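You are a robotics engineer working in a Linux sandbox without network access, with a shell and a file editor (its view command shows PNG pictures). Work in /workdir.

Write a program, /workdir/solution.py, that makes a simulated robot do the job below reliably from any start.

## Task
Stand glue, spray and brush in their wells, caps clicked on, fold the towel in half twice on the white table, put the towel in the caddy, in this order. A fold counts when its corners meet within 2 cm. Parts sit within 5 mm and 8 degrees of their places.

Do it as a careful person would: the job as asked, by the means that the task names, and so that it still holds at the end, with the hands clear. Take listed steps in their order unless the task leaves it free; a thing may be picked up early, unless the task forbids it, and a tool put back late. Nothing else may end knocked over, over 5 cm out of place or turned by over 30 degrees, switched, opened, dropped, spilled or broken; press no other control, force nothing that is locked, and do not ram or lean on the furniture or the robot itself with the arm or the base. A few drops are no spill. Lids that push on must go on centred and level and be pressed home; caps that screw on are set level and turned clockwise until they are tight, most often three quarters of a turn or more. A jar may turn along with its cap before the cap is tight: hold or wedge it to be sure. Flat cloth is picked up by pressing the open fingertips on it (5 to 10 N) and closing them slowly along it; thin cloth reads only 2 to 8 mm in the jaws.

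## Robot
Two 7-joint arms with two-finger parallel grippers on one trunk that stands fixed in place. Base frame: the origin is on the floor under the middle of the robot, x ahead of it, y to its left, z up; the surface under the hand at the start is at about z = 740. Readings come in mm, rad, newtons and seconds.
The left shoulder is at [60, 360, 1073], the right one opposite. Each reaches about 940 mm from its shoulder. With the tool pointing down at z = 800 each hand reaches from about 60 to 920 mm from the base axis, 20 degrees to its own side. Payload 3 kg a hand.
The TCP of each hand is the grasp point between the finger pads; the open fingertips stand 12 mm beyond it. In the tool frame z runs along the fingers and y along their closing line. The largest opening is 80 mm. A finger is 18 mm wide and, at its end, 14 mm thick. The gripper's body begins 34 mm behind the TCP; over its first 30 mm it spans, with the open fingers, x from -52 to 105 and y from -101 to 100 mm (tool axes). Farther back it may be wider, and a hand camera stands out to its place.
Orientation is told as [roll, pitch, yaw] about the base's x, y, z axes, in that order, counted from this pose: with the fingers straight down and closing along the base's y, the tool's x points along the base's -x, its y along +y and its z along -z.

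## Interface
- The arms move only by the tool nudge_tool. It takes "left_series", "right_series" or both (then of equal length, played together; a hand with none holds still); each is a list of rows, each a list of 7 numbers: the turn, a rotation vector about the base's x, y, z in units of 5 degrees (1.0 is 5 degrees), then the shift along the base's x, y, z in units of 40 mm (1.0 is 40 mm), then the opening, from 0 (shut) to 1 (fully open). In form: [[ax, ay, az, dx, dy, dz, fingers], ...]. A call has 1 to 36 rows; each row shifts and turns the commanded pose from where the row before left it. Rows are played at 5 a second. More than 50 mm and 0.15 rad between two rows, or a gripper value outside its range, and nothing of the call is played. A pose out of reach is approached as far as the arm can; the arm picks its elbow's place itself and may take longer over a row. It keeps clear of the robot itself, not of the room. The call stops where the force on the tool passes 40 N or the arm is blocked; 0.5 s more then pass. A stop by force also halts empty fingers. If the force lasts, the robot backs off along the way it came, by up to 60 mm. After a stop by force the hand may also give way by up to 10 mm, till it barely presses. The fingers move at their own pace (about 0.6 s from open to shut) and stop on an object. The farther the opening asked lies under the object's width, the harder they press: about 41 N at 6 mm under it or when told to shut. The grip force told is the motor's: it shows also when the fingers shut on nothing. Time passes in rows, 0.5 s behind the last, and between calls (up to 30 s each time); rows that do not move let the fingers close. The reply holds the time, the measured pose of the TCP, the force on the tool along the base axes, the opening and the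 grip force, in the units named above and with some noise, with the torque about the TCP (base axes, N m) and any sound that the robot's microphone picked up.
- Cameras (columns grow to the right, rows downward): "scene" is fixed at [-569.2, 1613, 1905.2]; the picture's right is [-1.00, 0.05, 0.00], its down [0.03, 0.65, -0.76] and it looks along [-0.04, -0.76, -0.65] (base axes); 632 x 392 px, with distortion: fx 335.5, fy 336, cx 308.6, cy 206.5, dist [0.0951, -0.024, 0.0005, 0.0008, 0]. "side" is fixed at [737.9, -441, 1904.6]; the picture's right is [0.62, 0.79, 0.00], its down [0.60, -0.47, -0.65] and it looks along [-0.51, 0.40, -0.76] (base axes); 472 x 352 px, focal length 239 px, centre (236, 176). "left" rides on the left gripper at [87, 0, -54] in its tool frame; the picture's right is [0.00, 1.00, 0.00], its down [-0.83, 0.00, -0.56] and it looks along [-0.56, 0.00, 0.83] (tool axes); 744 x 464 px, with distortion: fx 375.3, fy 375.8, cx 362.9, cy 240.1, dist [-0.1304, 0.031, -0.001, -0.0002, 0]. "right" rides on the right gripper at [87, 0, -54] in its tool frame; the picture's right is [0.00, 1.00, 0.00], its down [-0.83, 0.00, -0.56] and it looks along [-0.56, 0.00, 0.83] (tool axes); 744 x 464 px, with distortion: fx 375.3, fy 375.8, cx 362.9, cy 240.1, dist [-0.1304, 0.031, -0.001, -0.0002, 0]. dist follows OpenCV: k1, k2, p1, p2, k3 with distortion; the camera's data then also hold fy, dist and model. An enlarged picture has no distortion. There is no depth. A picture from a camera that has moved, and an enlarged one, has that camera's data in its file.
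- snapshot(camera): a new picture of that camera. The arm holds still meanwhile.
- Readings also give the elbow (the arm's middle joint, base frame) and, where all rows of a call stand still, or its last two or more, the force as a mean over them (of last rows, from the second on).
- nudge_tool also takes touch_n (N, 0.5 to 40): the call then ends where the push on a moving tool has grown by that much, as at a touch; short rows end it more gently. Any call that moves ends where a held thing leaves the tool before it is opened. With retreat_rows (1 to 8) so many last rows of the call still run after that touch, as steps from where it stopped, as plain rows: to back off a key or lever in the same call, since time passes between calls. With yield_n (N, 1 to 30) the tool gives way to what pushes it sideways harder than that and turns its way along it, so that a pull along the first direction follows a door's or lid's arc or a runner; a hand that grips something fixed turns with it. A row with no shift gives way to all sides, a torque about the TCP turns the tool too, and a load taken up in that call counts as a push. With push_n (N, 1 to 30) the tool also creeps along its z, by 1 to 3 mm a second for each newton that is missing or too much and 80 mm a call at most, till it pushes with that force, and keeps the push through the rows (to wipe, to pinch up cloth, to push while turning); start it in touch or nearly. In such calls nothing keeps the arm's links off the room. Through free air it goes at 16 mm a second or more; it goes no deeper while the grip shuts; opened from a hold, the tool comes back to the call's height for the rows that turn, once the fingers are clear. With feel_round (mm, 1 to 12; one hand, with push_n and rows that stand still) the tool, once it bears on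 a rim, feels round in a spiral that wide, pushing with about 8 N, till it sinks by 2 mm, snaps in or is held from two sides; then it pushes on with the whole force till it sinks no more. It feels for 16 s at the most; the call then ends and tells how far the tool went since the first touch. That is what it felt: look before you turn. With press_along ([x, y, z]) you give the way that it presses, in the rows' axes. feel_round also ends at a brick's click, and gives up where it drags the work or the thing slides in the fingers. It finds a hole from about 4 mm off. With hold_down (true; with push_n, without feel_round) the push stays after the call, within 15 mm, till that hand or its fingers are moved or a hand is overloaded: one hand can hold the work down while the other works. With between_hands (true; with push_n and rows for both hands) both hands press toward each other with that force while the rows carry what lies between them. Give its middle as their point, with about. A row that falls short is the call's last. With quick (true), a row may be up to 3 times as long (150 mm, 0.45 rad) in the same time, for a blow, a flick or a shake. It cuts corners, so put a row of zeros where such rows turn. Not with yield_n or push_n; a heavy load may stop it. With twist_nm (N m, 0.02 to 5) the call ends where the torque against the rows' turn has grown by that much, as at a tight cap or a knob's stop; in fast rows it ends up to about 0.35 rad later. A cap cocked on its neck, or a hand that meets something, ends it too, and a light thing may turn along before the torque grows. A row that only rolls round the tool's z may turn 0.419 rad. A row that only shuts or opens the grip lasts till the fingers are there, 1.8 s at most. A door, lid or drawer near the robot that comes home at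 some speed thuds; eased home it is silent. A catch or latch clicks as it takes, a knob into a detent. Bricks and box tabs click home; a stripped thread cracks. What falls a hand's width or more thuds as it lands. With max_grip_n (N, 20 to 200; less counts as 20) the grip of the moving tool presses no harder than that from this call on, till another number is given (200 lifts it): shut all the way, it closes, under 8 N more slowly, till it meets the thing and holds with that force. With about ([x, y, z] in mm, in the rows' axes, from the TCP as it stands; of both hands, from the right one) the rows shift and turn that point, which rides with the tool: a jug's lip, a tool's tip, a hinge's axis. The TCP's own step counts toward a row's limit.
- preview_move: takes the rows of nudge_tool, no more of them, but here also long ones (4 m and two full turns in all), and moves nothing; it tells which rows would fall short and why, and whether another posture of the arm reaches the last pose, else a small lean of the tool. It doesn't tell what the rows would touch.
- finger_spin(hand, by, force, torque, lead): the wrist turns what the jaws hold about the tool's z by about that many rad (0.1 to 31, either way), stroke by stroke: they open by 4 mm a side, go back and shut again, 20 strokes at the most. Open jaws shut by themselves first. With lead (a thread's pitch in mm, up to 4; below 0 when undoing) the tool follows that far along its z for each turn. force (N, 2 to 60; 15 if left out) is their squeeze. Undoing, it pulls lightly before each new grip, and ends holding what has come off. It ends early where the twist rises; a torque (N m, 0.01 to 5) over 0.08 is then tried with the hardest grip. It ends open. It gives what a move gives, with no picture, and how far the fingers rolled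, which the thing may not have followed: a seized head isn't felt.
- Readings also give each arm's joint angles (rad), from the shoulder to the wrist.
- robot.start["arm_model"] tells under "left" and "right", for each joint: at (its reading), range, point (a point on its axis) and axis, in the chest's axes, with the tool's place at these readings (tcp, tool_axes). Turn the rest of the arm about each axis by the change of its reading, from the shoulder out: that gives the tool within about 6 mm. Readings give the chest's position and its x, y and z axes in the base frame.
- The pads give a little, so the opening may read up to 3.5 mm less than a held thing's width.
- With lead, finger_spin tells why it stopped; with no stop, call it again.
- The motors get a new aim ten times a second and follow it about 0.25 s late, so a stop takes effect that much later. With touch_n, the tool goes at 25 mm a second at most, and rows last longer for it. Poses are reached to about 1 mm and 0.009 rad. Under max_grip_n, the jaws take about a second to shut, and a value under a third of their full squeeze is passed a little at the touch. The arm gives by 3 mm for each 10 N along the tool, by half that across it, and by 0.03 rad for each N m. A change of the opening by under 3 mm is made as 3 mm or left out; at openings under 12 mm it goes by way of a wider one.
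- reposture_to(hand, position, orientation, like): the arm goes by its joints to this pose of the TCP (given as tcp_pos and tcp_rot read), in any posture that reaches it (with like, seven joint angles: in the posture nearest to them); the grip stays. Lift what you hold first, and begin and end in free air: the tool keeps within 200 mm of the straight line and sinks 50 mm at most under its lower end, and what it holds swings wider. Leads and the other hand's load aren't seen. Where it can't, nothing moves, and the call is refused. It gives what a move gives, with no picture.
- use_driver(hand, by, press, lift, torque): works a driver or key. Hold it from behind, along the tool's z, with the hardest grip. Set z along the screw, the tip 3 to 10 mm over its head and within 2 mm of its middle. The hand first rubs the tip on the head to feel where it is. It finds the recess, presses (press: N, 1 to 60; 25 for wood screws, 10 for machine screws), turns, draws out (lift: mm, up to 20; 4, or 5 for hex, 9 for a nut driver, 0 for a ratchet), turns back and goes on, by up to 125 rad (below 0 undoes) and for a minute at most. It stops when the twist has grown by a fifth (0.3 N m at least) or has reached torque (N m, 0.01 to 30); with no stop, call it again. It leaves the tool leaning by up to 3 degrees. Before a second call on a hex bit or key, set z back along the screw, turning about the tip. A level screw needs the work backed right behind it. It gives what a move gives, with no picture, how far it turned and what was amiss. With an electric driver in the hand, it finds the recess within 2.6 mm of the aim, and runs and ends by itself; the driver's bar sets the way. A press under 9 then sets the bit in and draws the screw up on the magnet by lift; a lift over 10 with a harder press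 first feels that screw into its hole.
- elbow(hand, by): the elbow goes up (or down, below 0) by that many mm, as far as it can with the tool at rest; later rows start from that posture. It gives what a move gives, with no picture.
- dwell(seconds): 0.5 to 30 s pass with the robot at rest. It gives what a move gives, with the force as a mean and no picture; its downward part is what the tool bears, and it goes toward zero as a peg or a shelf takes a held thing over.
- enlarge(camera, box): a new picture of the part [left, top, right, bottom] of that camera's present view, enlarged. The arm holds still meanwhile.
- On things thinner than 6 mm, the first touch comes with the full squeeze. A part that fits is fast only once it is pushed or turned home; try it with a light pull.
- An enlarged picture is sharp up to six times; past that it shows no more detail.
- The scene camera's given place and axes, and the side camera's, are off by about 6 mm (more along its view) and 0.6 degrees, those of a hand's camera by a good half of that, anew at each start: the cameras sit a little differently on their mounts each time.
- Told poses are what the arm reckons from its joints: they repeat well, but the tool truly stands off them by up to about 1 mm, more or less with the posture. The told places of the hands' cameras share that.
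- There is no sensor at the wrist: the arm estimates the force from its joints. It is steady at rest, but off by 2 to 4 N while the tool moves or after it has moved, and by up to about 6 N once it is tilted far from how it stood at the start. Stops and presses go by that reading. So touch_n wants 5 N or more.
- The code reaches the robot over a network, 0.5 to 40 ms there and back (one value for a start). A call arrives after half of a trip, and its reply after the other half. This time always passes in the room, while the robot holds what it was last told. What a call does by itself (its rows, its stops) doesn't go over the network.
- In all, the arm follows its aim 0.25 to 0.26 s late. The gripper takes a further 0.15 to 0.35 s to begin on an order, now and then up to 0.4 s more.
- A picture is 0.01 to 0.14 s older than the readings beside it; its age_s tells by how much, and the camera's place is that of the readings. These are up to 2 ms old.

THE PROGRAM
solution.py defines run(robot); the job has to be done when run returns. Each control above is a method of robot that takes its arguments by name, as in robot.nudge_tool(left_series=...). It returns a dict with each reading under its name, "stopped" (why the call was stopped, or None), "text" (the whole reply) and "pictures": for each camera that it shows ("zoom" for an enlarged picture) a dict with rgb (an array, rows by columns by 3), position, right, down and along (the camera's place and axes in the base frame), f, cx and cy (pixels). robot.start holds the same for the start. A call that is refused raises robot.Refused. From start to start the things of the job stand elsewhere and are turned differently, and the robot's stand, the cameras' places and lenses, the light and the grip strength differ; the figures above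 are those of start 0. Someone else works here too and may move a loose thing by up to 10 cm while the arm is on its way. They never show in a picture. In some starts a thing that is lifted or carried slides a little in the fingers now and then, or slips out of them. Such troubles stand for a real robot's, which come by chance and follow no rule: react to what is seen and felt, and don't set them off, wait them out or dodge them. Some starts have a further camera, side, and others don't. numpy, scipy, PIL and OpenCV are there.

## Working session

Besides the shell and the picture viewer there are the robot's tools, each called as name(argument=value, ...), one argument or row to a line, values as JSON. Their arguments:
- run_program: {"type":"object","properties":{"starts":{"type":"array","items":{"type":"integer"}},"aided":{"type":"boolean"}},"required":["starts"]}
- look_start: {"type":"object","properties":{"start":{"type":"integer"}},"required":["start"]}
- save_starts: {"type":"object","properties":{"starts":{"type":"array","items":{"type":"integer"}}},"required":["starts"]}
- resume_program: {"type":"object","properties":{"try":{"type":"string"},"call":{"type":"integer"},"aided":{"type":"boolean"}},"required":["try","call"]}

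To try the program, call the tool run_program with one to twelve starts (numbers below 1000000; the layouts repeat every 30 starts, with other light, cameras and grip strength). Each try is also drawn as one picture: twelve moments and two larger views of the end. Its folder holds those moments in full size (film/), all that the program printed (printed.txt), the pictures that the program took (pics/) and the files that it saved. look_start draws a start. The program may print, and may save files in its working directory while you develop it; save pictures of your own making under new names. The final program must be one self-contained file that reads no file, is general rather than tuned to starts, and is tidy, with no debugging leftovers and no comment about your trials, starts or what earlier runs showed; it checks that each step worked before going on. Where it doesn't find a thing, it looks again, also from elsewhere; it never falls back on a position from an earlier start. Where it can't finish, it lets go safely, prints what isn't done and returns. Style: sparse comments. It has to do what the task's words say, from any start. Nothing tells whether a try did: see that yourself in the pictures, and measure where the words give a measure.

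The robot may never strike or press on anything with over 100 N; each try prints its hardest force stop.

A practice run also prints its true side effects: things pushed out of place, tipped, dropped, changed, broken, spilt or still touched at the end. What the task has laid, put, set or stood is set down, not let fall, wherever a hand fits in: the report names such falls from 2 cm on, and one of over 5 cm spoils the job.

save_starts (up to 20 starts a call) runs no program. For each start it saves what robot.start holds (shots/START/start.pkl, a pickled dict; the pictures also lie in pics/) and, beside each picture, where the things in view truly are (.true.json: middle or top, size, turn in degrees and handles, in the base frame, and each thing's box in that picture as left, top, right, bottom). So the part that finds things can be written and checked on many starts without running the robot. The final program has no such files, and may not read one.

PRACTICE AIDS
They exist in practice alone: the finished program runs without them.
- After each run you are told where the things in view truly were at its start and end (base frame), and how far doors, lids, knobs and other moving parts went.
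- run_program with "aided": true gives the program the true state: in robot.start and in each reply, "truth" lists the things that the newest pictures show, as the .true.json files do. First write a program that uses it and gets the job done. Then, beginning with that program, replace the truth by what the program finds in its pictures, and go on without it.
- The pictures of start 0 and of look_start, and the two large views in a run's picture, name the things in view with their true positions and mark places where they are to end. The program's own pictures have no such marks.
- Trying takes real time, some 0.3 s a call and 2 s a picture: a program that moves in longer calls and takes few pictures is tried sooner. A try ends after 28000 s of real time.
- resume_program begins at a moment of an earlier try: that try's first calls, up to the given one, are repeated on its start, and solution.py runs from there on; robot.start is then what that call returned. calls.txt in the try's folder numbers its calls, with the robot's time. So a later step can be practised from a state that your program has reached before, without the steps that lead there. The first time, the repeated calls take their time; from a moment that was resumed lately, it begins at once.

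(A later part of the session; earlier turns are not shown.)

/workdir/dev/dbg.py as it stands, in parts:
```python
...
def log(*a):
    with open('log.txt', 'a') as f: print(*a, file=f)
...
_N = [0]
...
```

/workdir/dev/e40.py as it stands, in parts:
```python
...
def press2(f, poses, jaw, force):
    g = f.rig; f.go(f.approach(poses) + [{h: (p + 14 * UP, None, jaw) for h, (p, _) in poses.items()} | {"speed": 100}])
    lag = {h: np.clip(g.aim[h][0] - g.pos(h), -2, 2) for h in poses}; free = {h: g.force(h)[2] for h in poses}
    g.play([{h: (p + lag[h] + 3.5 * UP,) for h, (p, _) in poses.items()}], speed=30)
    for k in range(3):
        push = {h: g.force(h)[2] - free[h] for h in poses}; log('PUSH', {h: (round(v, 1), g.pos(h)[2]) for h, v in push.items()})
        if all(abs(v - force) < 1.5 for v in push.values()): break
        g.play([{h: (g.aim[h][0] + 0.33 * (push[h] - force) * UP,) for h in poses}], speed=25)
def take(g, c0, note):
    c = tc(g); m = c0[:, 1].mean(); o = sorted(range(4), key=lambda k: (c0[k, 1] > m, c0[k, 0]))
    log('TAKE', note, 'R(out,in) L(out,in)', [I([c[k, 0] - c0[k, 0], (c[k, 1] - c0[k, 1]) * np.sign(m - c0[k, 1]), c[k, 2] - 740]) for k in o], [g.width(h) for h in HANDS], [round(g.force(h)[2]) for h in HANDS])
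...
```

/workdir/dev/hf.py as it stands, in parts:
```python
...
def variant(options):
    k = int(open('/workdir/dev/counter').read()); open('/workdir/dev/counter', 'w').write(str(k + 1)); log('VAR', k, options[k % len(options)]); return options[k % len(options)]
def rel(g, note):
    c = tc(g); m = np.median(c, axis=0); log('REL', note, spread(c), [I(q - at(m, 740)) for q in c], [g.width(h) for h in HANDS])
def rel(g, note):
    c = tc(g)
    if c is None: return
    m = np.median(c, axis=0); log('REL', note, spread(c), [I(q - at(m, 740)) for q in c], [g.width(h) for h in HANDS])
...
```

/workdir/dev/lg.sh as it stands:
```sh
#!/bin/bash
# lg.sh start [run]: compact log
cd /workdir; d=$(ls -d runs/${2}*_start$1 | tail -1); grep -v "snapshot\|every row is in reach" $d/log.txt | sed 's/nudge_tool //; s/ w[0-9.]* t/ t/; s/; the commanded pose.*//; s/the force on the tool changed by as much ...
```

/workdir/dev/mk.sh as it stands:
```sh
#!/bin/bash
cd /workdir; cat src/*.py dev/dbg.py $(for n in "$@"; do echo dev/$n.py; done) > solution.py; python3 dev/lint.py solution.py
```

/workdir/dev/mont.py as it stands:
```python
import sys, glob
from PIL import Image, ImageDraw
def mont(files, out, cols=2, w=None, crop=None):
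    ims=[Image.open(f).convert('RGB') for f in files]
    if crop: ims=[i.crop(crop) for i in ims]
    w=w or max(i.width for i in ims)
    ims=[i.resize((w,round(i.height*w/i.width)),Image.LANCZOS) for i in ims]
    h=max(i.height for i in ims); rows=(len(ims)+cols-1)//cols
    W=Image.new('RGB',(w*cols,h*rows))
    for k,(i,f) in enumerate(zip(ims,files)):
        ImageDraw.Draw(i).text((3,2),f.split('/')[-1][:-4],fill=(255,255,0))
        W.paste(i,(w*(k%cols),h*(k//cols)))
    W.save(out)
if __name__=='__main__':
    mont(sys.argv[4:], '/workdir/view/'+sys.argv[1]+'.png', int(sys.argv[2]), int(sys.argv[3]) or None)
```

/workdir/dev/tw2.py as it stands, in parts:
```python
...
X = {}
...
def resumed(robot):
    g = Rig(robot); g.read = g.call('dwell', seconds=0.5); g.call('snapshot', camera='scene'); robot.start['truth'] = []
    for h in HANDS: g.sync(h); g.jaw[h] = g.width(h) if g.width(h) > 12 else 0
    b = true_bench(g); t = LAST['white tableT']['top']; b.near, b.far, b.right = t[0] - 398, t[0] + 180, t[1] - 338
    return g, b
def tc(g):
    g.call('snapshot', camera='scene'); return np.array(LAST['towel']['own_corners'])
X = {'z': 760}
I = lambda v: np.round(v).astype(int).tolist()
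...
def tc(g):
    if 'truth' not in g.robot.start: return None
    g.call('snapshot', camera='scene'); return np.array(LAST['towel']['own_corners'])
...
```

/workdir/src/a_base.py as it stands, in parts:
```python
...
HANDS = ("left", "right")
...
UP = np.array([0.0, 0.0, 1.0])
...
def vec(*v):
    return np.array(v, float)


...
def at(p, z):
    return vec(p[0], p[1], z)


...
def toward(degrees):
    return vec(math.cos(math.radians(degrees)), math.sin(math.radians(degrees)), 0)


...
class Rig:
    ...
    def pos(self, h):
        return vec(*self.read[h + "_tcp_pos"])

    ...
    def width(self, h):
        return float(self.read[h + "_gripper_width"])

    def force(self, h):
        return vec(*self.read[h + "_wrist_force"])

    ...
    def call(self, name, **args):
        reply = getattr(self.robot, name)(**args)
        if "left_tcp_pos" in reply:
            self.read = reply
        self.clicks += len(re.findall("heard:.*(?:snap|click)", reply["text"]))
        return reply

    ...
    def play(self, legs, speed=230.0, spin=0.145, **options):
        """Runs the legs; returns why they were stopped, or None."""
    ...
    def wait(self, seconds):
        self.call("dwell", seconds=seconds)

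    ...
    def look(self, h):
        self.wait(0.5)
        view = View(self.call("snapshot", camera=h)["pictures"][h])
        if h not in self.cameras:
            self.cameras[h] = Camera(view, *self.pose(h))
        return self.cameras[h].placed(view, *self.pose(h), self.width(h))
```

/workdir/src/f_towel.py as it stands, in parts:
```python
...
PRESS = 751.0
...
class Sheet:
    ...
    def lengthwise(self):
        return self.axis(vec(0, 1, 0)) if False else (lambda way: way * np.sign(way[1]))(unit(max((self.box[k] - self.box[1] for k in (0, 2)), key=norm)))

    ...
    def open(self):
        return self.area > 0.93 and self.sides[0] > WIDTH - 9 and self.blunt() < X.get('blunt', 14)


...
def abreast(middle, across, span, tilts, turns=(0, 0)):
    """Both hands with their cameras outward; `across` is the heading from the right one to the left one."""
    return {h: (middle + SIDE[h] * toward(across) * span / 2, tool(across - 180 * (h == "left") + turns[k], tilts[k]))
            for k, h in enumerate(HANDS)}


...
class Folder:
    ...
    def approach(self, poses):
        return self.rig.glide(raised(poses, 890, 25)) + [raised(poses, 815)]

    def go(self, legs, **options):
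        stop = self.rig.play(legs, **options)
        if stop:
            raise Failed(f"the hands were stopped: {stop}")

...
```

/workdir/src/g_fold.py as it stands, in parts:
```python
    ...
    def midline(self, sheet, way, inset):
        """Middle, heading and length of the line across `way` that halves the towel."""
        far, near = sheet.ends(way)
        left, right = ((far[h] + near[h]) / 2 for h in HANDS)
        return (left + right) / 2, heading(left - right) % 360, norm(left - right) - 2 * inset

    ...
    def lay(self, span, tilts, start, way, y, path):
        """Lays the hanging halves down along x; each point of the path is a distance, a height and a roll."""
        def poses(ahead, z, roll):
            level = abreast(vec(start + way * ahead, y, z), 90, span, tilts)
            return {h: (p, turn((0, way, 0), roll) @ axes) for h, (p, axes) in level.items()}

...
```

resume_program(
  try="065_start7",
  call=71,
  aided=true,
)

```text
start 7: the program ran to its end; ended at 161 s after 35 calls; force stops 0; side effects: none; picture: runs/066_start7/film.png
truly, at the start (base frame, mm): glue stick middle [396.0, 247.0, 786.0], turned 165.0 degrees; bed spray middle [513.0, 215.0, 792.0], turned 165.0 degrees; nozzle brush middle [487.0, 345.0, 752.0], turned -105.0 degrees; glue cap middle [529.0, 273.0, 757.0], turned 165.0 degrees; spray cap middle [411.0, 305.0, 760.0], turned 165.0 degrees; towel middle [466.0, -181.0, 764.0], its own corners [[390.0, -194.0, 743.0], [476.0, -263.0, 741.0], [424.0, -212.0, 795.0], [479.0, -82.0, 741.0]], 23% lying open; white table top [646.0, -183.0, 740.0], turned -90.0 degrees; caddy top [470.0, 284.0, 744.0], turned 165.0 degrees; caddy middle [462.0, 255.0, 756.0], turned 165.0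 degrees
truly, at the end (base frame, mm): glue stick middle [396.0, 247.0, 786.0], turned 165.0 degrees; bed spray middle [513.0, 215.0, 792.0], turned 165.0 degrees; nozzle brush middle [487.0, 345.0, 752.0], turned -105.0 degrees; glue cap middle [529.0, 273.0, 757.0], turned 165.0 degrees; spray cap middle [411.0, 305.0, 760.0], turned 165.0 degrees; towel middle [487.0, -106.0, 744.0], its own corners [[411.0, -28.0, 741.0], [396.0, -50.0, 742.0], [398.0, -46.0, 741.0], [419.0, -32.0, 741.0]], 28% lying open; white table top [646.0, -183.0, 740.0], turned -90.0 degrees; caddy top [470.0, 284.0, 744.0], turned 165.0 degrees; caddy middle [462.0, 255.0, 756.0], turned 165.0 degrees
```

resume_program(
  try="065_start12",
  call=137,
  aided=true,
)

```text
start 12: the program ran to its end; ended at 293 s after 37 calls; force stops 0; side effects: none; picture: runs/067_start12/film.png
truly, at the start (base frame, mm): glue stick middle [477.0, 154.0, 786.0], turned -128.0 degrees; bed spray middle [551.0, 250.0, 792.0], turned -128.0 degrees; nozzle brush middle [422.0, 275.0, 752.0], turned -38.0 degrees; glue cap middle [504.0, 287.0, 757.0], turned -128.0 degrees; spray cap middle [429.0, 190.0, 760.0], turned -128.0 degrees; towel middle [514.0, -253.0, 767.0], its own corners [[471.0, -273.0, 744.0], [550.0, -341.0, 757.0], [459.0, -308.0, 757.0], [521.0, -135.0, 741.0]], 19% lying open; white table top [696.0, -283.0, 740.0], turned -90.0 degrees; caddy top [471.0, 236.0, 744.0], turned -128.0 degrees; caddy middle [495.0, 218.0, 756.0], turned -128.0 degrees; box leaflet middle [985.0, 57.0, 873.0], turned -90.0 degrees; winder leaflet middle [985.0, -393.0, 873.0], turned -90.0 degrees
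truly, at the end (base frame, mm): glue stick middle [477.0, 154.0, 786.0], turned -128.0 degrees; bed spray middle [551.0, 250.0, 792.0], turned -128.0 degrees; nozzle brush middle [422.0, 275.0, 752.0], turned -38.0 degrees; glue cap middle [504.0, 287.0, 757.0], turned -128.0 degrees; spray cap middle [429.0, 190.0, 760.0], turned -128.0 degrees; towel middle [487.0, -142.0, 744.0], its own corners [[421.0, -58.0, 745.0], [424.0, -64.0, 745.0], [416.0, -66.0, 747.0], [389.0, -95.0, 741.0]], 28% lying open; white table top [696.0, -283.0, 740.0], turned -90.0 degrees; caddy top [471.0, 236.0, 744.0], turned -128.0 degrees; caddy middle [495.0, 218.0, 756.0], turned -128.0 degrees; fan carrier middle [686.0, 539.0, 764.0], turned 0.0 degrees
```

resume_program(
  try="065_start7",
  call=71,
  aided=true,
)

```text
start 7: the program ran to its end; ended at 163 s after 35 calls; force stops 0; side effects: none; picture: runs/068_start7/film.png
truly, at the start (base frame, mm): glue stick middle [396.0, 247.0, 786.0], turned 165.0 degrees; bed spray middle [513.0, 215.0, 792.0], turned 165.0 degrees; nozzle brush middle [487.0, 345.0, 752.0], turned -105.0 degrees; glue cap middle [529.0, 273.0, 757.0], turned 165.0 degrees; spray cap middle [411.0, 305.0, 760.0], turned 165.0 degrees; towel middle [466.0, -181.0, 764.0], its own corners [[390.0, -194.0, 743.0], [476.0, -263.0, 741.0], [424.0, -212.0, 795.0], [479.0, -82.0, 741.0]], 23% lying open; white table top [646.0, -183.0, 740.0], turned -90.0 degrees; caddy top [470.0, 284.0, 744.0], turned 165.0 degrees; caddy middle [462.0, 255.0, 756.0], turned 165.0 degrees
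truly, at the end (base frame, mm): glue stick middle [396.0, 247.0, 786.0], turned 165.0 degrees; bed spray middle [513.0, 215.0, 792.0], turned 165.0 degrees; nozzle brush middle [487.0, 345.0, 752.0], turned -105.0 degrees; glue cap middle [529.0, 273.0, 757.0], turned 165.0 degrees; spray cap middle [411.0, 305.0, 760.0], turned 165.0 degrees; towel middle [491.0, -97.0, 745.0], its own corners [[430.0, -8.0, 741.0], [416.0, -26.0, 743.0], [412.0, -24.0, 741.0], [430.0, -20.0, 741.0]], 28% lying open; white table top [646.0, -183.0, 740.0], turned -90.0 degrees; caddy top [470.0, 284.0, 744.0], turned 165.0 degrees; caddy middle [462.0, 255.0, 756.0], turned 165.0 degrees
```

resume_program(
  try="065_start12",
  call=137,
  aided=true,
)

```text
start 12: the program ran to its end; ended at 289 s after 37 calls; force stops 0; side effects: none; picture: runs/069_start12/film.png
truly, at the start (base frame, mm): glue stick middle [477.0, 154.0, 786.0], turned -128.0 degrees; bed spray middle [551.0, 250.0, 792.0], turned -128.0 degrees; nozzle brush middle [422.0, 275.0, 752.0], turned -38.0 degrees; glue cap middle [504.0, 287.0, 757.0], turned -128.0 degrees; spray cap middle [429.0, 190.0, 760.0], turned -128.0 degrees; towel middle [514.0, -253.0, 767.0], its own corners [[471.0, -273.0, 744.0], [550.0, -341.0, 757.0], [459.0, -308.0, 757.0], [521.0, -135.0, 741.0]], 19% lying open; white table top [696.0, -283.0, 740.0], turned -90.0 degrees; caddy top [471.0, 236.0, 744.0], turned -128.0 degrees; caddy middle [495.0, 218.0, 756.0], turned -128.0 degrees; box leaflet middle [985.0, 57.0, 873.0], turned -90.0 degrees; winder leaflet middle [985.0, -393.0, 873.0], turned -90.0 degrees
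truly, at the end (base frame, mm): glue stick middle [477.0, 154.0, 786.0], turned -128.0 degrees; bed spray middle [551.0, 250.0, 792.0], turned -128.0 degrees; nozzle brush middle [422.0, 275.0, 752.0], turned -38.0 degrees; glue cap middle [504.0, 287.0, 757.0], turned -128.0 degrees; spray cap middle [429.0, 190.0, 760.0], turned -128.0 degrees; towel middle [491.0, -136.0, 744.0], its own corners [[430.0, -49.0, 743.0], [432.0, -58.0, 746.0], [424.0, -59.0, 747.0], [403.0, -72.0, 741.0]], 28% lying open; white table top [696.0, -283.0, 740.0], turned -90.0 degrees; caddy top [471.0, 236.0, 744.0], turned -128.0 degrees; caddy middle [495.0, 218.0, 756.0], turned -128.0 degrees; fan carrier middle [686.0, 539.0, 764.0], turned 0.0 degrees
```

```bash
cd /workdir; for d in runs/06[6-9]*; do echo "== $d"; grep -h "VAR\|PUSH\|TAKE\|REL\|CRASH\|out of reach" $d/log.txt | grep -v "REL laid" | cut -c1-200; done; python3 dev/mont.py a 4 470 runs/06[6-9]*/pic_*
```

```text
== runs/066_start7
VAR 0 {'il': 26, 'ir': 14, 'F': 8}
PUSH {'left': (np.float64(1.9), np.float64(758.2)), 'right': (np.float64(-0.3), np.float64(757.7))}
PUSH {'left': (np.float64(6.1), np.float64(758.0)), 'right': (np.float64(1.6), np.float64(756.0))}
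PUSH {'left': (np.float64(5.8), np.float64(758.0)), 'right': (np.float64(5.2), np.float64(755.8))}
TAKE shut R(out,in) L(out,in) [[1, 33, 2], [6, 22, 1], [2, 36, 1], [4, 27, 1]] [3.9, 3.9] [7, 7]
TAKE hard R(out,in) L(out,in) [[1, 33, 2], [6, 21, 1], [2, 36, 1], [4, 27, 1]] [3.9, 3.9] [3, 2]
TAKE hang R(out,in) L(out,in) [[2, 144, 52], [18, 148, 38], [2, 150, 54], [15, 164, 35]] [3.9, 3.9] [-1, -1]
REL hang spread 25 / 36 [[-12, 14, 60], [0, -9, 38], [0, -8, 34], [6, 8, 52]] [3.9, 3.7]
REL PACKET spread 29 / 29 [[6, 11, 1], [-8, -11, 2], [-6, -7, 1], [14, 7, 1]] [30.4, 29.9]
== runs/067_start12
VAR 1 {'il': 26, 'ir': 14, 'F': 8}
PUSH {'left': (np.float64(1.0), np.float64(758.1)), 'right': (np.float64(-1.3), np.float64(758.0))}
PUSH {'left': (np.float64(4.1), np.float64(757.2)), 'right': (np.float64(2.4), np.float64(756.5))}
PUSH {'left': (np.float64(5.5), np.float64(757.1)), 'right': (np.float64(4.8), np.float64(756.4))}
TAKE shut R(out,in) L(out,in) [[5, 32, 2], [5, 27, 6], [3, 36, 2], [0, 34, 1]] [4.2, 4.5] [7, 9]
TAKE hard R(out,in) L(out,in) [[5, 31, 2], [5, 27, 5], [2, 35, 2], [0, 34, 1]] [4.2, 4.5] [3, 2]
TAKE hang R(out,in) L(out,in) [[5, 149, 56], [28, 151, 28], [4, 151, 62], [7, 165, 55]] [3.8, 4.5] [0, -4]
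REL hang spread 34 / 50 [[1, 8, 68], [-1, 0, 59], [-7, 0, 54], [5, -26, 31]] [3.8, 4.2]
REL PACKET spread 49 / 49 [[2, 7, 5], [6, 1, 5], [-2, -1, 7], [-30, -30, 1]] [30.4, 30.4]
== runs/068_start7
VAR 2 {'il': 26, 'ir': 14, 'F': 14}
PUSH {'left': (np.float64(2.6), np.float64(758.2)), 'right': (np.float64(-0.2), np.float64(757.7))}
PUSH {'left': (np.float64(8.5), np.float64(757.9)), 'right': (np.float64(4.2), np.float64(755.8))}
PUSH {'left': (np.float64(12.0), np.float64(757.8)), 'right': (np.float64(10.5), np.float64(755.7))}
TAKE shut R(out,in) L(out,in) [[-1, 34, 3], [-1, 31, 1], [0, 41, 2], [-1, 38, 1]] [3.9, 4.6] [14, 13]
TAKE hard R(out,in) L(out,in) [[-1, 34, 3], [-2, 31, 1], [0, 41, 2], [-1, 38, 1]] [3.7, 4.4] [9, 7]
TAKE hang R(out,in) L(out,in) [[-15, 140, 65], [3, 146, 49], [0, 150, 56], [7, 168, 41]] [3.5, 3.9] [0, -1]
REL hang spread 27 / 31 [[-4, 16, 69], [0, -1, 54], [0, -2, 46], [18, 1, 53]] [3.5, 3.9]
REL PACKET spread 24 / 24 [[7, 14, 1], [-7, -4, 3], [-11, -2, 1], [7, 2, 1]] [29.7, 29.9]
== runs/069_start12
VAR 3 {'il': 26, 'ir': 14, 'F': 14}
PUSH {'left': (np.float64(-0.7), np.float64(758.1)), 'right': (np.float64(-1.7), np.float64(757.5))}
PUSH {'left': (np.float64(6.0), np.float64(757.0)), 'right': (np.float64(6.7), np.float64(756.3))}
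PUSH {'left': (np.float64(9.3), np.float64(756.9)), 'right': (np.float64(10.9), np.float64(756.2))}
TAKE shut R(out,in) L(out,in) [[4, 35, 3], [3, 31, 5], [1, 37, 2], [-1, 36, 1]] [4.2, 5.4] [13, 11]
TAKE hard R(out,in) L(out,in) [[4, 35, 3], [3, 31, 5], [2, 36, 2], [-1, 35, 1]] [3.8, 5.4] [9, 5]
TAKE hang R(out,in) L(out,in) [[-3, 160, 59], [16, 164, 32], [5, 154, 56], [5, 161, 48]] [3.5, 5.1] [2, -3]
REL hang spread 25 / 38 [[1, 10, 67], [-1, 0, 59], [-6, 0, 54], [8, -14, 39]] [3.5, 4.5]
REL PACKET spread 35 / 36 [[3, 10, 3], [5, 0, 6], [-3, 0, 7], [-24, -14, 1]] [29.4, 29.8]
```

View /workdir/view/a.png

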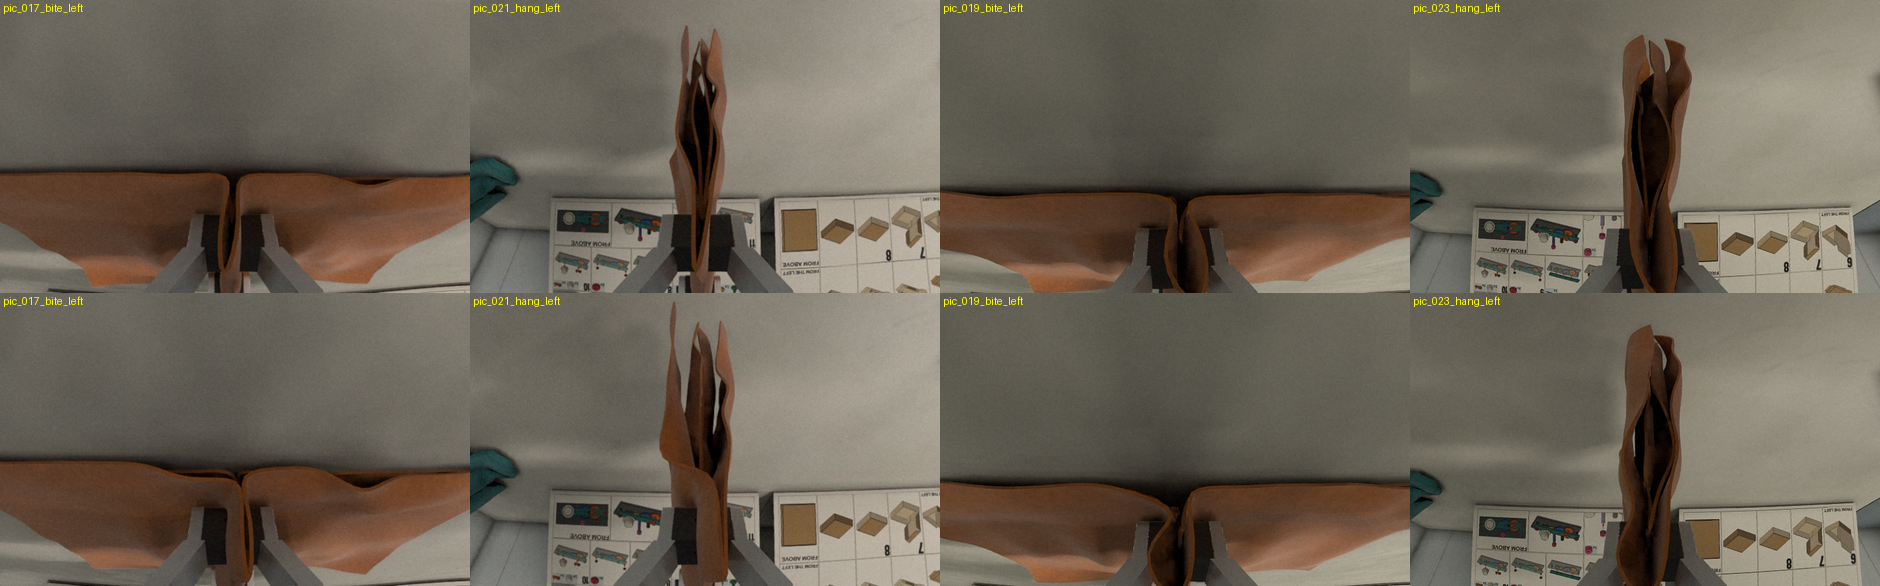

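```bash
cd /workdir; cat > dev/e41.py <<'E'
exec(open('/workdir/dev/e40.py').read().split('def main')[0])
def zj(g, note, h='left'):
    z = g.call('enlarge', camera=h, box=[273, 250, 453, 460])['pictures']['zoom']['rgb']; cv2.imwrite('pic_%03d_%s.png' % (_N[0], note), np.clip(255 * (z[..., ::-1] / 200.) ** 0.6, 0, 255).astype(np.uint8))
def main(robot):
    v = dict(il=14, ir=12, F=14); g, b = resumed(robot); f = Folder(b); c0 = tc(g); f.place = c0.mean(0) + (78, 0, 0)
    s = f.look(420); mid, across, span = f.midline(s, s.lengthwise(), 0)
    mid = mid + toward(across) * (v['ir'] - v['il']) / 2; span -= v['il'] + v['ir']; t = (-8, -20)
    press2(f, abreast(at(mid, PRESS + 3), across, span, t), 80, v['F'])
    for j in (55, 30, 14, 0):
        g.play([{h: (None, None, j) for h in HANDS} | {'rows': 4, 'slow': True}], max_grip_n=200); take(g, c0, 'jaw %d' % j); zj(g, 'j%d' % j)
    for z in (765, 800, 860, 935):
        g.play([abreast(at(mid, z), across, span, t)], speed=60); take(g, c0, 'z%d' % z); zj(g, 'z%d' % z)
    g.wait(10); take(g, c0, '10s')
E
bash dev/mk.sh tw2 hf e41
```

```text
UNDEFINED press2 in main
UNDEFINED take in main
```

resume_program(
  try="065_start7",
  call=71,
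  aided=true,
)

```text
start 7: the program ran to its end; ended at 155 s after 37 calls; force stops 0; side effects: bed towel is still touched; picture: runs/070_start7/film.png
truly, at the start (base frame, mm): glue stick middle [396.0, 247.0, 786.0], turned 165.0 degrees; bed spray middle [513.0, 215.0, 792.0], turned 165.0 degrees; nozzle brush middle [487.0, 345.0, 752.0], turned -105.0 degrees; glue cap middle [529.0, 273.0, 757.0], turned 165.0 degrees; spray cap middle [411.0, 305.0, 760.0], turned 165.0 degrees; towel middle [466.0, -181.0, 764.0], its own corners [[390.0, -194.0, 743.0], [476.0, -263.0, 741.0], [424.0, -212.0, 795.0], [479.0, -82.0, 741.0]], 23% lying open; white table top [646.0, -183.0, 740.0], turned -90.0 degrees; caddy top [470.0, 284.0, 744.0], turned 165.0 degrees; caddy middle [462.0, 255.0, 756.0], turned 165.0 degrees
truly, at the end (base frame, mm): glue stick middle [396.0, 247.0, 786.0], turned 165.0 degrees; bed spray middle [513.0, 215.0, 792.0], turned 165.0 degrees; nozzle brush middle [487.0, 345.0, 752.0], turned -105.0 degrees; glue cap middle [529.0, 273.0, 757.0], turned 165.0 degrees; spray cap middle [411.0, 305.0, 760.0], turned 165.0 degrees; towel middle [567.0, -201.0, 865.0], its own corners [[494.0, -209.0, 792.0], [512.0, -201.0, 777.0], [510.0, -200.0, 774.0], [495.0, -186.0, 794.0]], 7% lying open; white table top [646.0, -183.0, 740.0], turned -90.0 degrees; caddy top [470.0, 284.0, 744.0], turned 165.0 degrees; winder leaflet middle [935.0, -293.0, 873.0], turned -90.0 degrees; caddy middle [462.0, 255.0, 756.0], turned 165.0 degrees
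```

```bash
cd /workdir; for d in runs/070*; do echo "== $d"; grep -h "VAR\|TAKE\|REL\|CRASH\|out of reach" $d/log.txt | grep -v "REL laid" | cut -c1-200; done; python3 dev/mont.py a 4 470 runs/070*/pic_*
```

```text
== runs/070_start7
TAKE jaw 55 R(out,in) L(out,in) [[0, 11, 3], [0, 10, 1], [-3, 16, 1], [-4, 15, 1]] [52.9, 52.9] [13, 14]
TAKE jaw 30 R(out,in) L(out,in) [[1, 23, 3], [1, 22, 1], [-3, 27, 2], [-5, 27, 1]] [28.5, 28.1] [12, 13]
TAKE jaw 14 R(out,in) L(out,in) [[0, 31, 1], [3, 21, 1], [-1, 34, 1], [-1, 27, 1]] [13.1, 12.2] [2, 0]
TAKE jaw 0 R(out,in) L(out,in) [[-2, 32, 2], [4, 19, 1], [2, 34, 1], [3, 26, 1]] [3.7, 3.2] [3, 1]
TAKE z765 R(out,in) L(out,in) [[-2, 30, 2], [4, 17, 1], [4, 33, 1], [6, 25, 1]] [3.7, 3.2] [0, -2]
TAKE z800 R(out,in) L(out,in) [[-2, 47, 2], [4, 33, 1], [4, 48, 1], [7, 40, 1]] [3.7, 3.2] [0, -1]
TAKE z860 R(out,in) L(out,in) [[-2, 115, 1], [3, 100, 1], [3, 104, 2], [6, 96, 1]] [3.7, 3.2] [2, -1]
TAKE z935 R(out,in) L(out,in) [[4, 148, 52], [20, 148, 37], [4, 147, 54], [15, 164, 34]] [3.7, 3.2] [0, 0]
TAKE 10s R(out,in) L(out,in) [[4, 148, 52], [20, 149, 37], [4, 144, 54], [15, 163, 34]] [3.7, 3.2] [0, 0]
```

View /workdir/view/a.png

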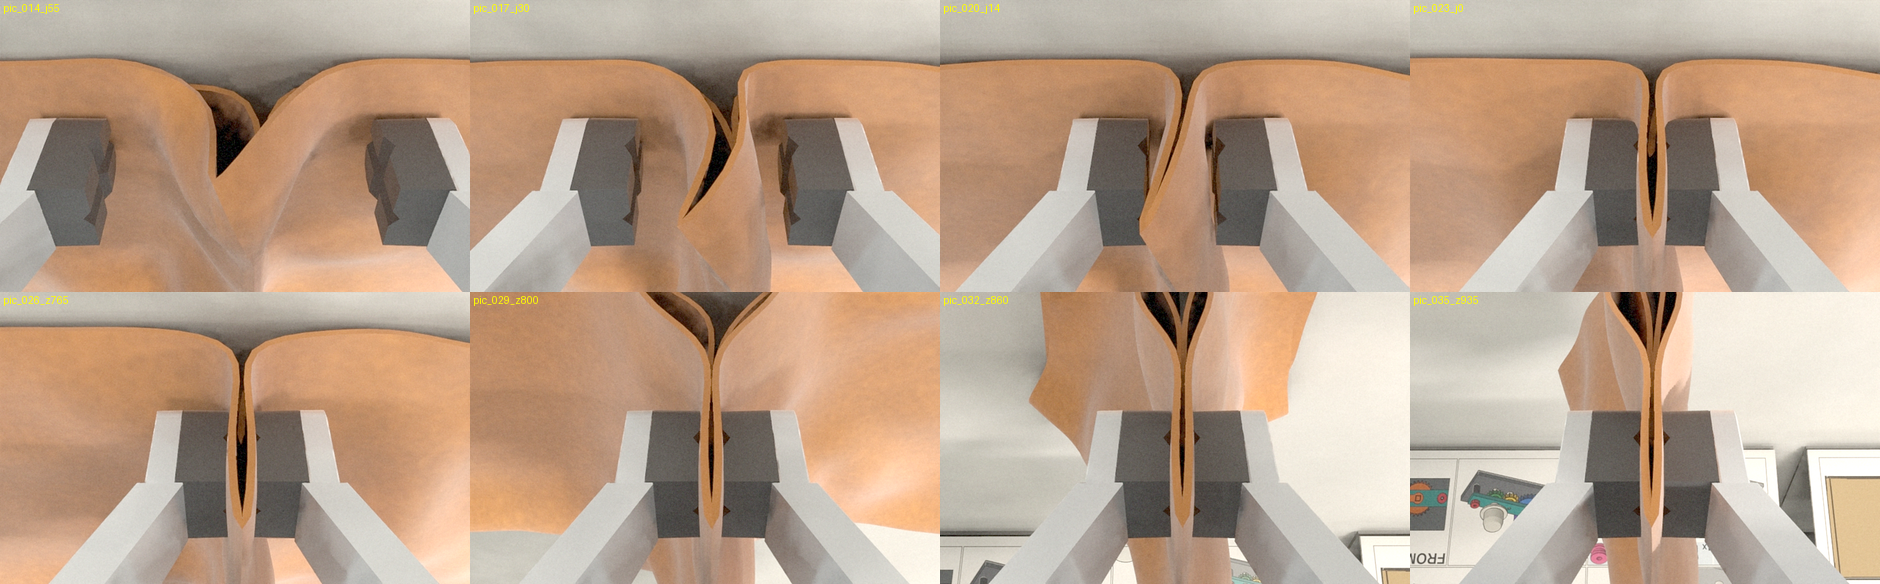

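```bash
cd /workdir; W=260 bash dev/lg.sh 7 070 | grep "^#" | sed -n 6,14p | grep -v enlarge; cat > dev/e40b.py <<'E'
def settle(g, hands, free, force):
    for k in range(3):
        push = {h: g.force(h)[2] - free[h] for h in hands}
        if all(abs(v - force) < 2 for v in push.values()): break
        g.play([{h: (g.aim[h][0] + 0.36 * (push[h] - force) * UP,) for h in hands}], speed=25)
    log('PUSH', k, [round(g.force(h)[2] - free[h], 1) for h in hands])
def press2(f, poses, jaw, force):
    g = f.rig; f.go(f.approach(poses) + [{h: (p + 14 * UP, None, jaw) for h, (p, _) in poses.items()} | {"speed": 100}])
    lag = {h: np.clip(g.aim[h][0] - g.pos(h), -2, 2) for h in poses}; free = {h: g.force(h)[2] for h in poses}
    g.play([{h: (p + lag[h] + 1 * UP,) for h, (p, _) in poses.items()}], speed=30)
    settle(g, poses, free, force); return free
def take(g, c0, note):
    c = tc(g); m = c0[:, 1].mean(); o = sorted(range(4), key=lambda k: (c0[k, 1] > m, c0[k, 0]))
    log('TAKE', note, 'R(out,in) L(out,in)', [I([c[k, 0] - c0[k, 0], (c[k, 1] - c0[k, 1]) * np.sign(m - c0[k, 1]), c[k, 2] - 740]) for k in o], [g.width(h) for h in HANDS], [round(g.force(h)[2]) for h in HANDS])
def zj(g, note, h='left'):
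    z = g.call('enlarge', camera=h, box=[273, 250, 453, 460])['pictures']['zoom']['rgb']; cv2.imwrite('pic_%03d_%s.png' % (_N[0], note), np.clip(255 * (z[..., ::-1] / 200.) ** 0.6, 0, 255).astype(np.uint8))
E
cat > dev/e42.py <<'E'
V = [dict(j1=18, j2=58), dict(j1=18, j2=58), dict(j1=0, j2=46), dict(j1=0, j2=46)]
def main(robot):
    v = dict(il=16, ir=12, F=11) | variant(V); g, b = resumed(robot); f = Folder(b); c0 = tc(g); f.place = c0.mean(0) + (78, 0, 0)
    s = f.look(420); mid, across, span = f.midline(s, s.lengthwise(), 0)
    mid = mid + toward(across) * (v['ir'] - v['il']) / 2; span -= v['il'] + v['ir']; t = (-8, -20)
    free = press2(f, abreast(at(mid, PRESS + 3), across, span, t), 44, v['F'])
    g.play([{h: (None, None, v['j1']) for h in HANDS}], max_grip_n=40); take(g, c0, 'first'); zj(g, 'first')
    down = {h: (g.aim[h][0],) for h in HANDS}
    g.play([{h: (g.aim[h][0] + 3.5 * UP,) for h in HANDS}, {h: (g.aim[h][0] + 8 * UP, None, v['j2']) for h in HANDS} | {'rows': 4}]); take(g, c0, 'open'); zj(g, 'open')
    g.play([down], speed=25); settle(g, HANDS, free, v['F'])
    g.play([{h: (None, None, 0) for h in HANDS}], max_grip_n=40); take(g, c0, 'shut')
    g.play([{h: (g.aim[h][0] + 3 * UP, None, 0) for h in HANDS}, {**{h: () for h in HANDS}, "rows": 2}], max_grip_n=200); zj(g, 'bite')
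    g.play([abreast(at(mid, 935), across, span, t)], speed=100); take(g, c0, 'hang'); zj(g, 'hang')
    y = f.side - 90
    g.play([abreast(vec(500, y, 930), a, span, t) for a in np.linspace(across, 90, 7)[1:]], speed=100, spin=0.1)
    f.lay(span, t, 330, 1, y, X['path2']); rel(g, 'PACKET')
E
bash dev/mk.sh tw2 hf e40b e42; echo 0 > dev/counter
```

```text
#9 t126.5 | L [506.3, -200.3, 757.1] r[0, -8, -1] F[-1.5, 1.7, 7.1] w79.8 g0 | R [636.6, -201.9, 755.5] r[0, -20, 180] F[-1.1, -1.7, 6.3] w79.8 g0
#10 t127.2 | L [506.3, -200.3, 757.0] r[0, -8, -1] F[-2.1, 2.2, 10.2] w79.8 g0 | R [636.7, -201.6, 755.4] r[0, -20, 180] F[-0.8, -2.5, 9.8] w79.8 g0
#11 t127.9 | L [506.3, -200.3, 756.9] r[0, -8, -1] F[-2.2, 2.6, 11.8] w79.8 g0 | R [637.5, -201.3, 755.5] r[0, -19, 180] F[-2.6, -3.4, 14.1] w80.0 g0
#12 t130.1 | L [507.0, -201.3, 757.1] r[0, -8, 0] F[-2.1, 2.8, 12.6] w52.9 g0 | R [638.3, -200.9, 755.4] r[0, -19, 180] F[0.1, -0.7, 13.6] w52.9 g0
#15 t131.9 | L [506.9, -200.8, 757.1] r[0, -8, 0] F[-0.4, 0.6, 11.9] w28.5 g2 | R [638.3, -200.5, 755.4] r[0, -19, 179] F[1.1, -0.4, 12.8] w28.1 g1
#18 t134.1 | L [507.1, -200.7, 757.7] r[0, -8, 0] F[-1.2, 0.4, 1.9] w13.1 g0 | R [638.6, -200.2, 755.6] r[0, -19, 180] F[0.5, -0.3, -0.4] w12.2 g0 !!  4 (left hand): the held thing left the tool
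```

resume_program(
  try="065_start7",
  call=71,
  aided=true,
)

```text
start 7: the program ran to its end; ended at 150 s after 34 calls; force stops 0; side effects: none; picture: runs/071_start7/film.png
truly, at the start (base frame, mm): glue stick middle [396.0, 247.0, 786.0], turned 165.0 degrees; bed spray middle [513.0, 215.0, 792.0], turned 165.0 degrees; nozzle brush middle [487.0, 345.0, 752.0], turned -105.0 degrees; glue cap middle [529.0, 273.0, 757.0], turned 165.0 degrees; spray cap middle [411.0, 305.0, 760.0], turned 165.0 degrees; towel middle [466.0, -181.0, 764.0], its own corners [[390.0, -194.0, 743.0], [476.0, -263.0, 741.0], [424.0, -212.0, 795.0], [479.0, -82.0, 741.0]], 23% lying open; white table top [646.0, -183.0, 740.0], turned -90.0 degrees; caddy top [470.0, 284.0, 744.0], turned 165.0 degrees; caddy middle [462.0, 255.0, 756.0], turned 165.0 degrees
truly, at the end (base frame, mm): glue stick middle [396.0, 247.0, 786.0], turned 165.0 degrees; bed spray middle [513.0, 215.0, 792.0], turned 165.0 degrees; nozzle brush middle [487.0, 345.0, 752.0], turned -105.0 degrees; glue cap middle [529.0, 273.0, 757.0], turned 165.0 degrees; spray cap middle [411.0, 305.0, 760.0], turned 165.0 degrees; towel middle [553.0, -199.0, 761.0], its own corners [[448.0, -214.0, 742.0], [539.0, -239.0, 741.0], [512.0, -220.0, 741.0], [476.0, -142.0, 741.0]], 21% lying open; white table top [646.0, -183.0, 740.0], turned -90.0 degrees; caddy top [470.0, 284.0, 744.0], turned 165.0 degrees; winder leaflet middle [935.0, -293.0, 873.0], turned -90.0 degrees; caddy middle [462.0, 255.0, 756.0], turned 165.0 degrees
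```

resume_program(
  try="065_start12",
  call=137,
  aided=true,
)

```text
start 12: the program ran to its end; ended at 284 s after 36 calls; force stops 0; side effects: none; picture: runs/072_start12/film.png
truly, at the start (base frame, mm): glue stick middle [477.0, 154.0, 786.0], turned -128.0 degrees; bed spray middle [551.0, 250.0, 792.0], turned -128.0 degrees; nozzle brush middle [422.0, 275.0, 752.0], turned -38.0 degrees; glue cap middle [504.0, 287.0, 757.0], turned -128.0 degrees; spray cap middle [429.0, 190.0, 760.0], turned -128.0 degrees; towel middle [514.0, -253.0, 767.0], its own corners [[471.0, -273.0, 744.0], [550.0, -341.0, 757.0], [459.0, -308.0, 757.0], [521.0, -135.0, 741.0]], 19% lying open; white table top [696.0, -283.0, 740.0], turned -90.0 degrees; caddy top [471.0, 236.0, 744.0], turned -128.0 degrees; caddy middle [495.0, 218.0, 756.0], turned -128.0 degrees; box leaflet middle [985.0, 57.0, 873.0], turned -90.0 degrees; winder leaflet middle [985.0, -393.0, 873.0], turned -90.0 degrees
truly, at the end (base frame, mm): glue stick middle [477.0, 154.0, 786.0], turned -128.0 degrees; bed spray middle [551.0, 250.0, 792.0], turned -128.0 degrees; nozzle brush middle [422.0, 275.0, 752.0], turned -38.0 degrees; glue cap middle [504.0, 287.0, 757.0], turned -128.0 degrees; spray cap middle [429.0, 190.0, 760.0], turned -128.0 degrees; towel middle [478.0, -149.0, 745.0], its own corners [[398.0, -71.0, 744.0], [409.0, -85.0, 741.0], [400.0, -86.0, 741.0], [398.0, -75.0, 744.0]], 27% lying open; white table top [696.0, -283.0, 740.0], turned -90.0 degrees; caddy top [471.0, 236.0, 744.0], turned -128.0 degrees; caddy middle [495.0, 218.0, 756.0], turned -128.0 degrees; box leaflet middle [985.0, 57.0, 873.0], turned -90.0 degrees
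```

resume_program(
  try="065_start7",
  call=71,
  aided=true,
)

```text
start 7: the program ran to its end; ended at 153 s after 33 calls; force stops 0; side effects: none; picture: runs/073_start7/film.png
truly, at the start (base frame, mm): glue stick middle [396.0, 247.0, 786.0], turned 165.0 degrees; bed spray middle [513.0, 215.0, 792.0], turned 165.0 degrees; nozzle brush middle [487.0, 345.0, 752.0], turned -105.0 degrees; glue cap middle [529.0, 273.0, 757.0], turned 165.0 degrees; spray cap middle [411.0, 305.0, 760.0], turned 165.0 degrees; towel middle [466.0, -181.0, 764.0], its own corners [[390.0, -194.0, 743.0], [476.0, -263.0, 741.0], [424.0, -212.0, 795.0], [479.0, -82.0, 741.0]], 23% lying open; white table top [646.0, -183.0, 740.0], turned -90.0 degrees; caddy top [470.0, 284.0, 744.0], turned 165.0 degrees; caddy middle [462.0, 255.0, 756.0], turned 165.0 degrees
truly, at the end (base frame, mm): glue stick middle [396.0, 247.0, 786.0], turned 165.0 degrees; bed spray middle [513.0, 215.0, 792.0], turned 165.0 degrees; nozzle brush middle [487.0, 345.0, 752.0], turned -105.0 degrees; glue cap middle [529.0, 273.0, 757.0], turned 165.0 degrees; spray cap middle [411.0, 305.0, 760.0], turned 165.0 degrees; towel middle [541.0, -193.0, 755.0], its own corners [[474.0, -237.0, 741.0], [477.0, -203.0, 741.0], [478.0, -192.0, 743.0], [469.0, -180.0, 742.0]], 20% lying open; white table top [646.0, -183.0, 740.0], turned -90.0 degrees; caddy top [470.0, 284.0, 744.0], turned 165.0 degrees; winder leaflet middle [935.0, -293.0, 873.0], turned -90.0 degrees; caddy middle [462.0, 255.0, 756.0], turned 165.0 degrees
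```

resume_program(
  try="065_start12",
  call=137,
  aided=true,
)

```text
start 12: the program ran to its end; ended at 286 s after 36 calls; force stops 0; side effects: none; picture: runs/074_start12/film.png
truly, at the start (base frame, mm): glue stick middle [477.0, 154.0, 786.0], turned -128.0 degrees; bed spray middle [551.0, 250.0, 792.0], turned -128.0 degrees; nozzle brush middle [422.0, 275.0, 752.0], turned -38.0 degrees; glue cap middle [504.0, 287.0, 757.0], turned -128.0 degrees; spray cap middle [429.0, 190.0, 760.0], turned -128.0 degrees; towel middle [514.0, -253.0, 767.0], its own corners [[471.0, -273.0, 744.0], [550.0, -341.0, 757.0], [459.0, -308.0, 757.0], [521.0, -135.0, 741.0]], 19% lying open; white table top [696.0, -283.0, 740.0], turned -90.0 degrees; caddy top [471.0, 236.0, 744.0], turned -128.0 degrees; caddy middle [495.0, 218.0, 756.0], turned -128.0 degrees; box leaflet middle [985.0, 57.0, 873.0], turned -90.0 degrees; winder leaflet middle [985.0, -393.0, 873.0], turned -90.0 degrees
truly, at the end (base frame, mm): glue stick middle [477.0, 154.0, 786.0], turned -128.0 degrees; bed spray middle [551.0, 250.0, 792.0], turned -128.0 degrees; nozzle brush middle [422.0, 275.0, 752.0], turned -38.0 degrees; glue cap middle [504.0, 287.0, 757.0], turned -128.0 degrees; spray cap middle [429.0, 190.0, 760.0], turned -128.0 degrees; towel middle [473.0, -143.0, 745.0], its own corners [[400.0, -67.0, 753.0], [407.0, -69.0, 748.0], [400.0, -70.0, 749.0], [397.0, -76.0, 745.0]], 26% lying open; white table top [696.0, -283.0, 740.0], turned -90.0 degrees; caddy top [471.0, 236.0, 744.0], turned -128.0 degrees; caddy middle [495.0, 218.0, 756.0], turned -128.0 degrees; box leaflet middle [985.0, 57.0, 873.0], turned -90.0 degrees
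```

```bash
cd /workdir; for d in runs/07[1-4]*; do echo "== $d"; grep -h "VAR\|PUSH\|TAKE\|REL\|CRASH\|out of reach" $d/log.txt | grep -v "REL laid\|REL hang" | cut -c1-200; done; python3 dev/mont.py a 4 400 runs/07[1-4]*/pic_*
```

```text
== runs/071_start7
VAR 0 {'j1': 18, 'j2': 58}
PUSH 2 [np.float64(10.8), np.float64(10.7)]
TAKE first R(out,in) L(out,in) [[-1, 10, 3], [-1, 7, 1], [-3, 14, 1], [-2, 10, 1]] [18.2, 18.2] [7, 10]
TAKE open R(out,in) L(out,in) [[2, 1, 3], [2, -3, 1], [2, 4, 2], [2, -1, 1]] [58.0, 58.2] [2, 0]
PUSH 0 [np.float64(9.4), np.float64(12.7)]
TAKE shut R(out,in) L(out,in) [[-1, 29, 3], [-1, 24, 1], [1, 25, 2], [0, 22, 1]] [3.0, 3.0] [7, 12]
TAKE hang R(out,in) L(out,in) [[-8, 167, 54], [58, 142, 5], [7, 140, 43], [54, 171, 1]] [3.0, 3.0] [0, -2]
#26 nudge_tool w2.5 t143.3 | L [503.1, -195.9, 934.4] r[0, -8, -1] F[-0.2, 1.6, -0.8] w3.0 g16 | R [625.3, -191.6, 934.1] r[0, -20, 178] F[1.8, -1.4, -0.8] w3.0 g36 elbows [135.9, 109.0, 1267.9] [259.
#27 nudge_tool w2.9 t144.1 | L [503.6, -194.6, 934.1] r[0, -8, -1] F[0.0, -1.2, 0.0] w3.0 g16 | R [618.5, -191.1, 933.6] r[2, -22, 173] F[1.8, -0.2, 1.0] w3.0 g36 elbows [135.9, 109.0, 1267.9] [258.8,
#30 nudge_tool w4.0 t146.9 | L [496.2, -189.4, 933.2] r[-1, -7, -4] F[-1.5, -0.4, -0.2] w3.0 g16 | R [595.8, -189.8, 930.0] r[5, -24, 165] F[1.9, -0.3, -0.6] w3.0 g36 elbows [136.1, 117.2, 1278.1] [24
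REL PACKET spread 116 / 116 [[-46, 3, 2], [45, -22, 1], [18, -3, 1], [-18, 75, 1]] [29.9, 29.9]
== runs/072_start12
VAR 1 {'j1': 18, 'j2': 58}
PUSH 2 [np.float64(9.3), np.float64(10.8)]
TAKE first R(out,in) L(out,in) [[3, 13, 3], [1, 12, 4], [-2, 17, 1], [-4, 15, 1]] [17.9, 17.6] [10, 8]
TAKE open R(out,in) L(out,in) [[-4, 0, 3], [-6, -1, 4], [6, 1, 1], [4, 0, 1]] [57.9, 57.6] [0, -3]
PUSH 0 [np.float64(10.9), np.float64(9.8)]
TAKE shut R(out,in) L(out,in) [[4, 17, 4], [1, 16, 5], [10, 22, 2], [8, 21, 1]] [4.5, 3.8] [10, 9]
TAKE hang R(out,in) L(out,in) [[6, 132, 45], [-3, 151, 44], [19, 154, 46], [14, 160, 39]] [4.5, 3.5] [-2, -1]
REL PACKET spread 18 / 18 [[-1, 9, 4], [10, -5, 1], [1, -6, 1], [-1, 5, 4]] [30.1, 29.4]
== runs/073_start7
VAR 2 {'j1': 0, 'j2': 46}
PUSH 2 [np.float64(9.9), np.float64(10.2)]
TAKE first R(out,in) L(out,in) [[-7, 19, 3], [-7, 16, 1], [-6, 24, 3], [-9, 25, 1]] [4.4, 2.8] [11, 8]
TAKE open R(out,in) L(out,in) [[-4, 1, 3], [-5, -1, 1], [1, 4, 2], [-3, 4, 1]] [46.2, 45.8] [0, -2]
PUSH 0 [np.float64(10.3), np.float64(11.8)]
TAKE shut R(out,in) L(out,in) [[-2, 17, 3], [-3, 14, 1], [0, 24, 3], [-4, 25, 1]] [7.6, 3.2] [8, 11]
TAKE hang R(out,in) L(out,in) [[-3, 147, 42], [-1, 147, 42], [-6, 141, 46], [-5, 163, 37]] [3.5, 3.2] [0, -2]
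#25 nudge_tool w2.7 t147.4 | L [506.1, -197.0, 934.9] r[0, -8, -1] F[-1.2, 1.4, -0.4] w3.5 g33 | R [624.8, -190.8, 934.9] r[0, -20, 178] F[1.1, 0.0, -0.1] w3.2 g25 elbows [138.0, 108.0, 1265.9] [258.0
#26 nudge_tool w3.0 t148.1 | L [506.1, -196.9, 934.7] r[0, -8, -1] F[-1.1, 1.4, -0.2] w3.5 g32 | R [617.8, -190.4, 934.2] r[2, -22, 173] F[2.2, -0.9, -1.0] w3.2 g25 elbows [138.0, 108.0, 1265.9] [258.
#29 nudge_tool w2.4 t150.4 | L [505.8, -196.0, 934.6] r[0, -8, -1] F[-2.4, -0.8, -0.9] w3.5 g32 | R [595.4, -189.1, 929.9] r[5, -24, 165] F[1.1, -1.4, -0.3] w3.2 g25 elbows [138.9, 109.1, 1266.9] [250
REL PACKET spread 57 / 57 [[-2, -40, 1], [2, -6, 1], [2, 6, 3], [-6, 18, 2]] [30.4, 30.1]
== runs/074_start12
VAR 3 {'j1': 0, 'j2': 46}
PUSH 2 [np.float64(9.4), np.float64(11.4)]
TAKE first R(out,in) L(out,in) [[3, 21, 4], [1, 19, 5], [-4, 22, 2], [-6, 21, 1]] [3.8, 3.5] [9, 12]
TAKE open R(out,in) L(out,in) [[2, 2, 3], [-1, 0, 4], [2, 0, 1], [-1, -1, 1]] [45.8, 46.1] [-1, -2]
PUSH 1 [np.float64(10.2), np.float64(11.3)]
TAKE shut R(out,in) L(out,in) [[2, 22, 4], [0, 19, 6], [-2, 21, 2], [-5, 20, 1]] [4.5, 3.5] [11, 11]
TAKE hang R(out,in) L(out,in) [[0, 146, 44], [-3, 159, 39], [1, 150, 48], [1, 154, 36]] [4.5, 3.5] [-2, -2]
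REL PACKET spread 12 / 13 [[0, 2, 13], [7, 0, 8], [0, 0, 9], [-3, -6, 5]] [30.4, 30.4]
```

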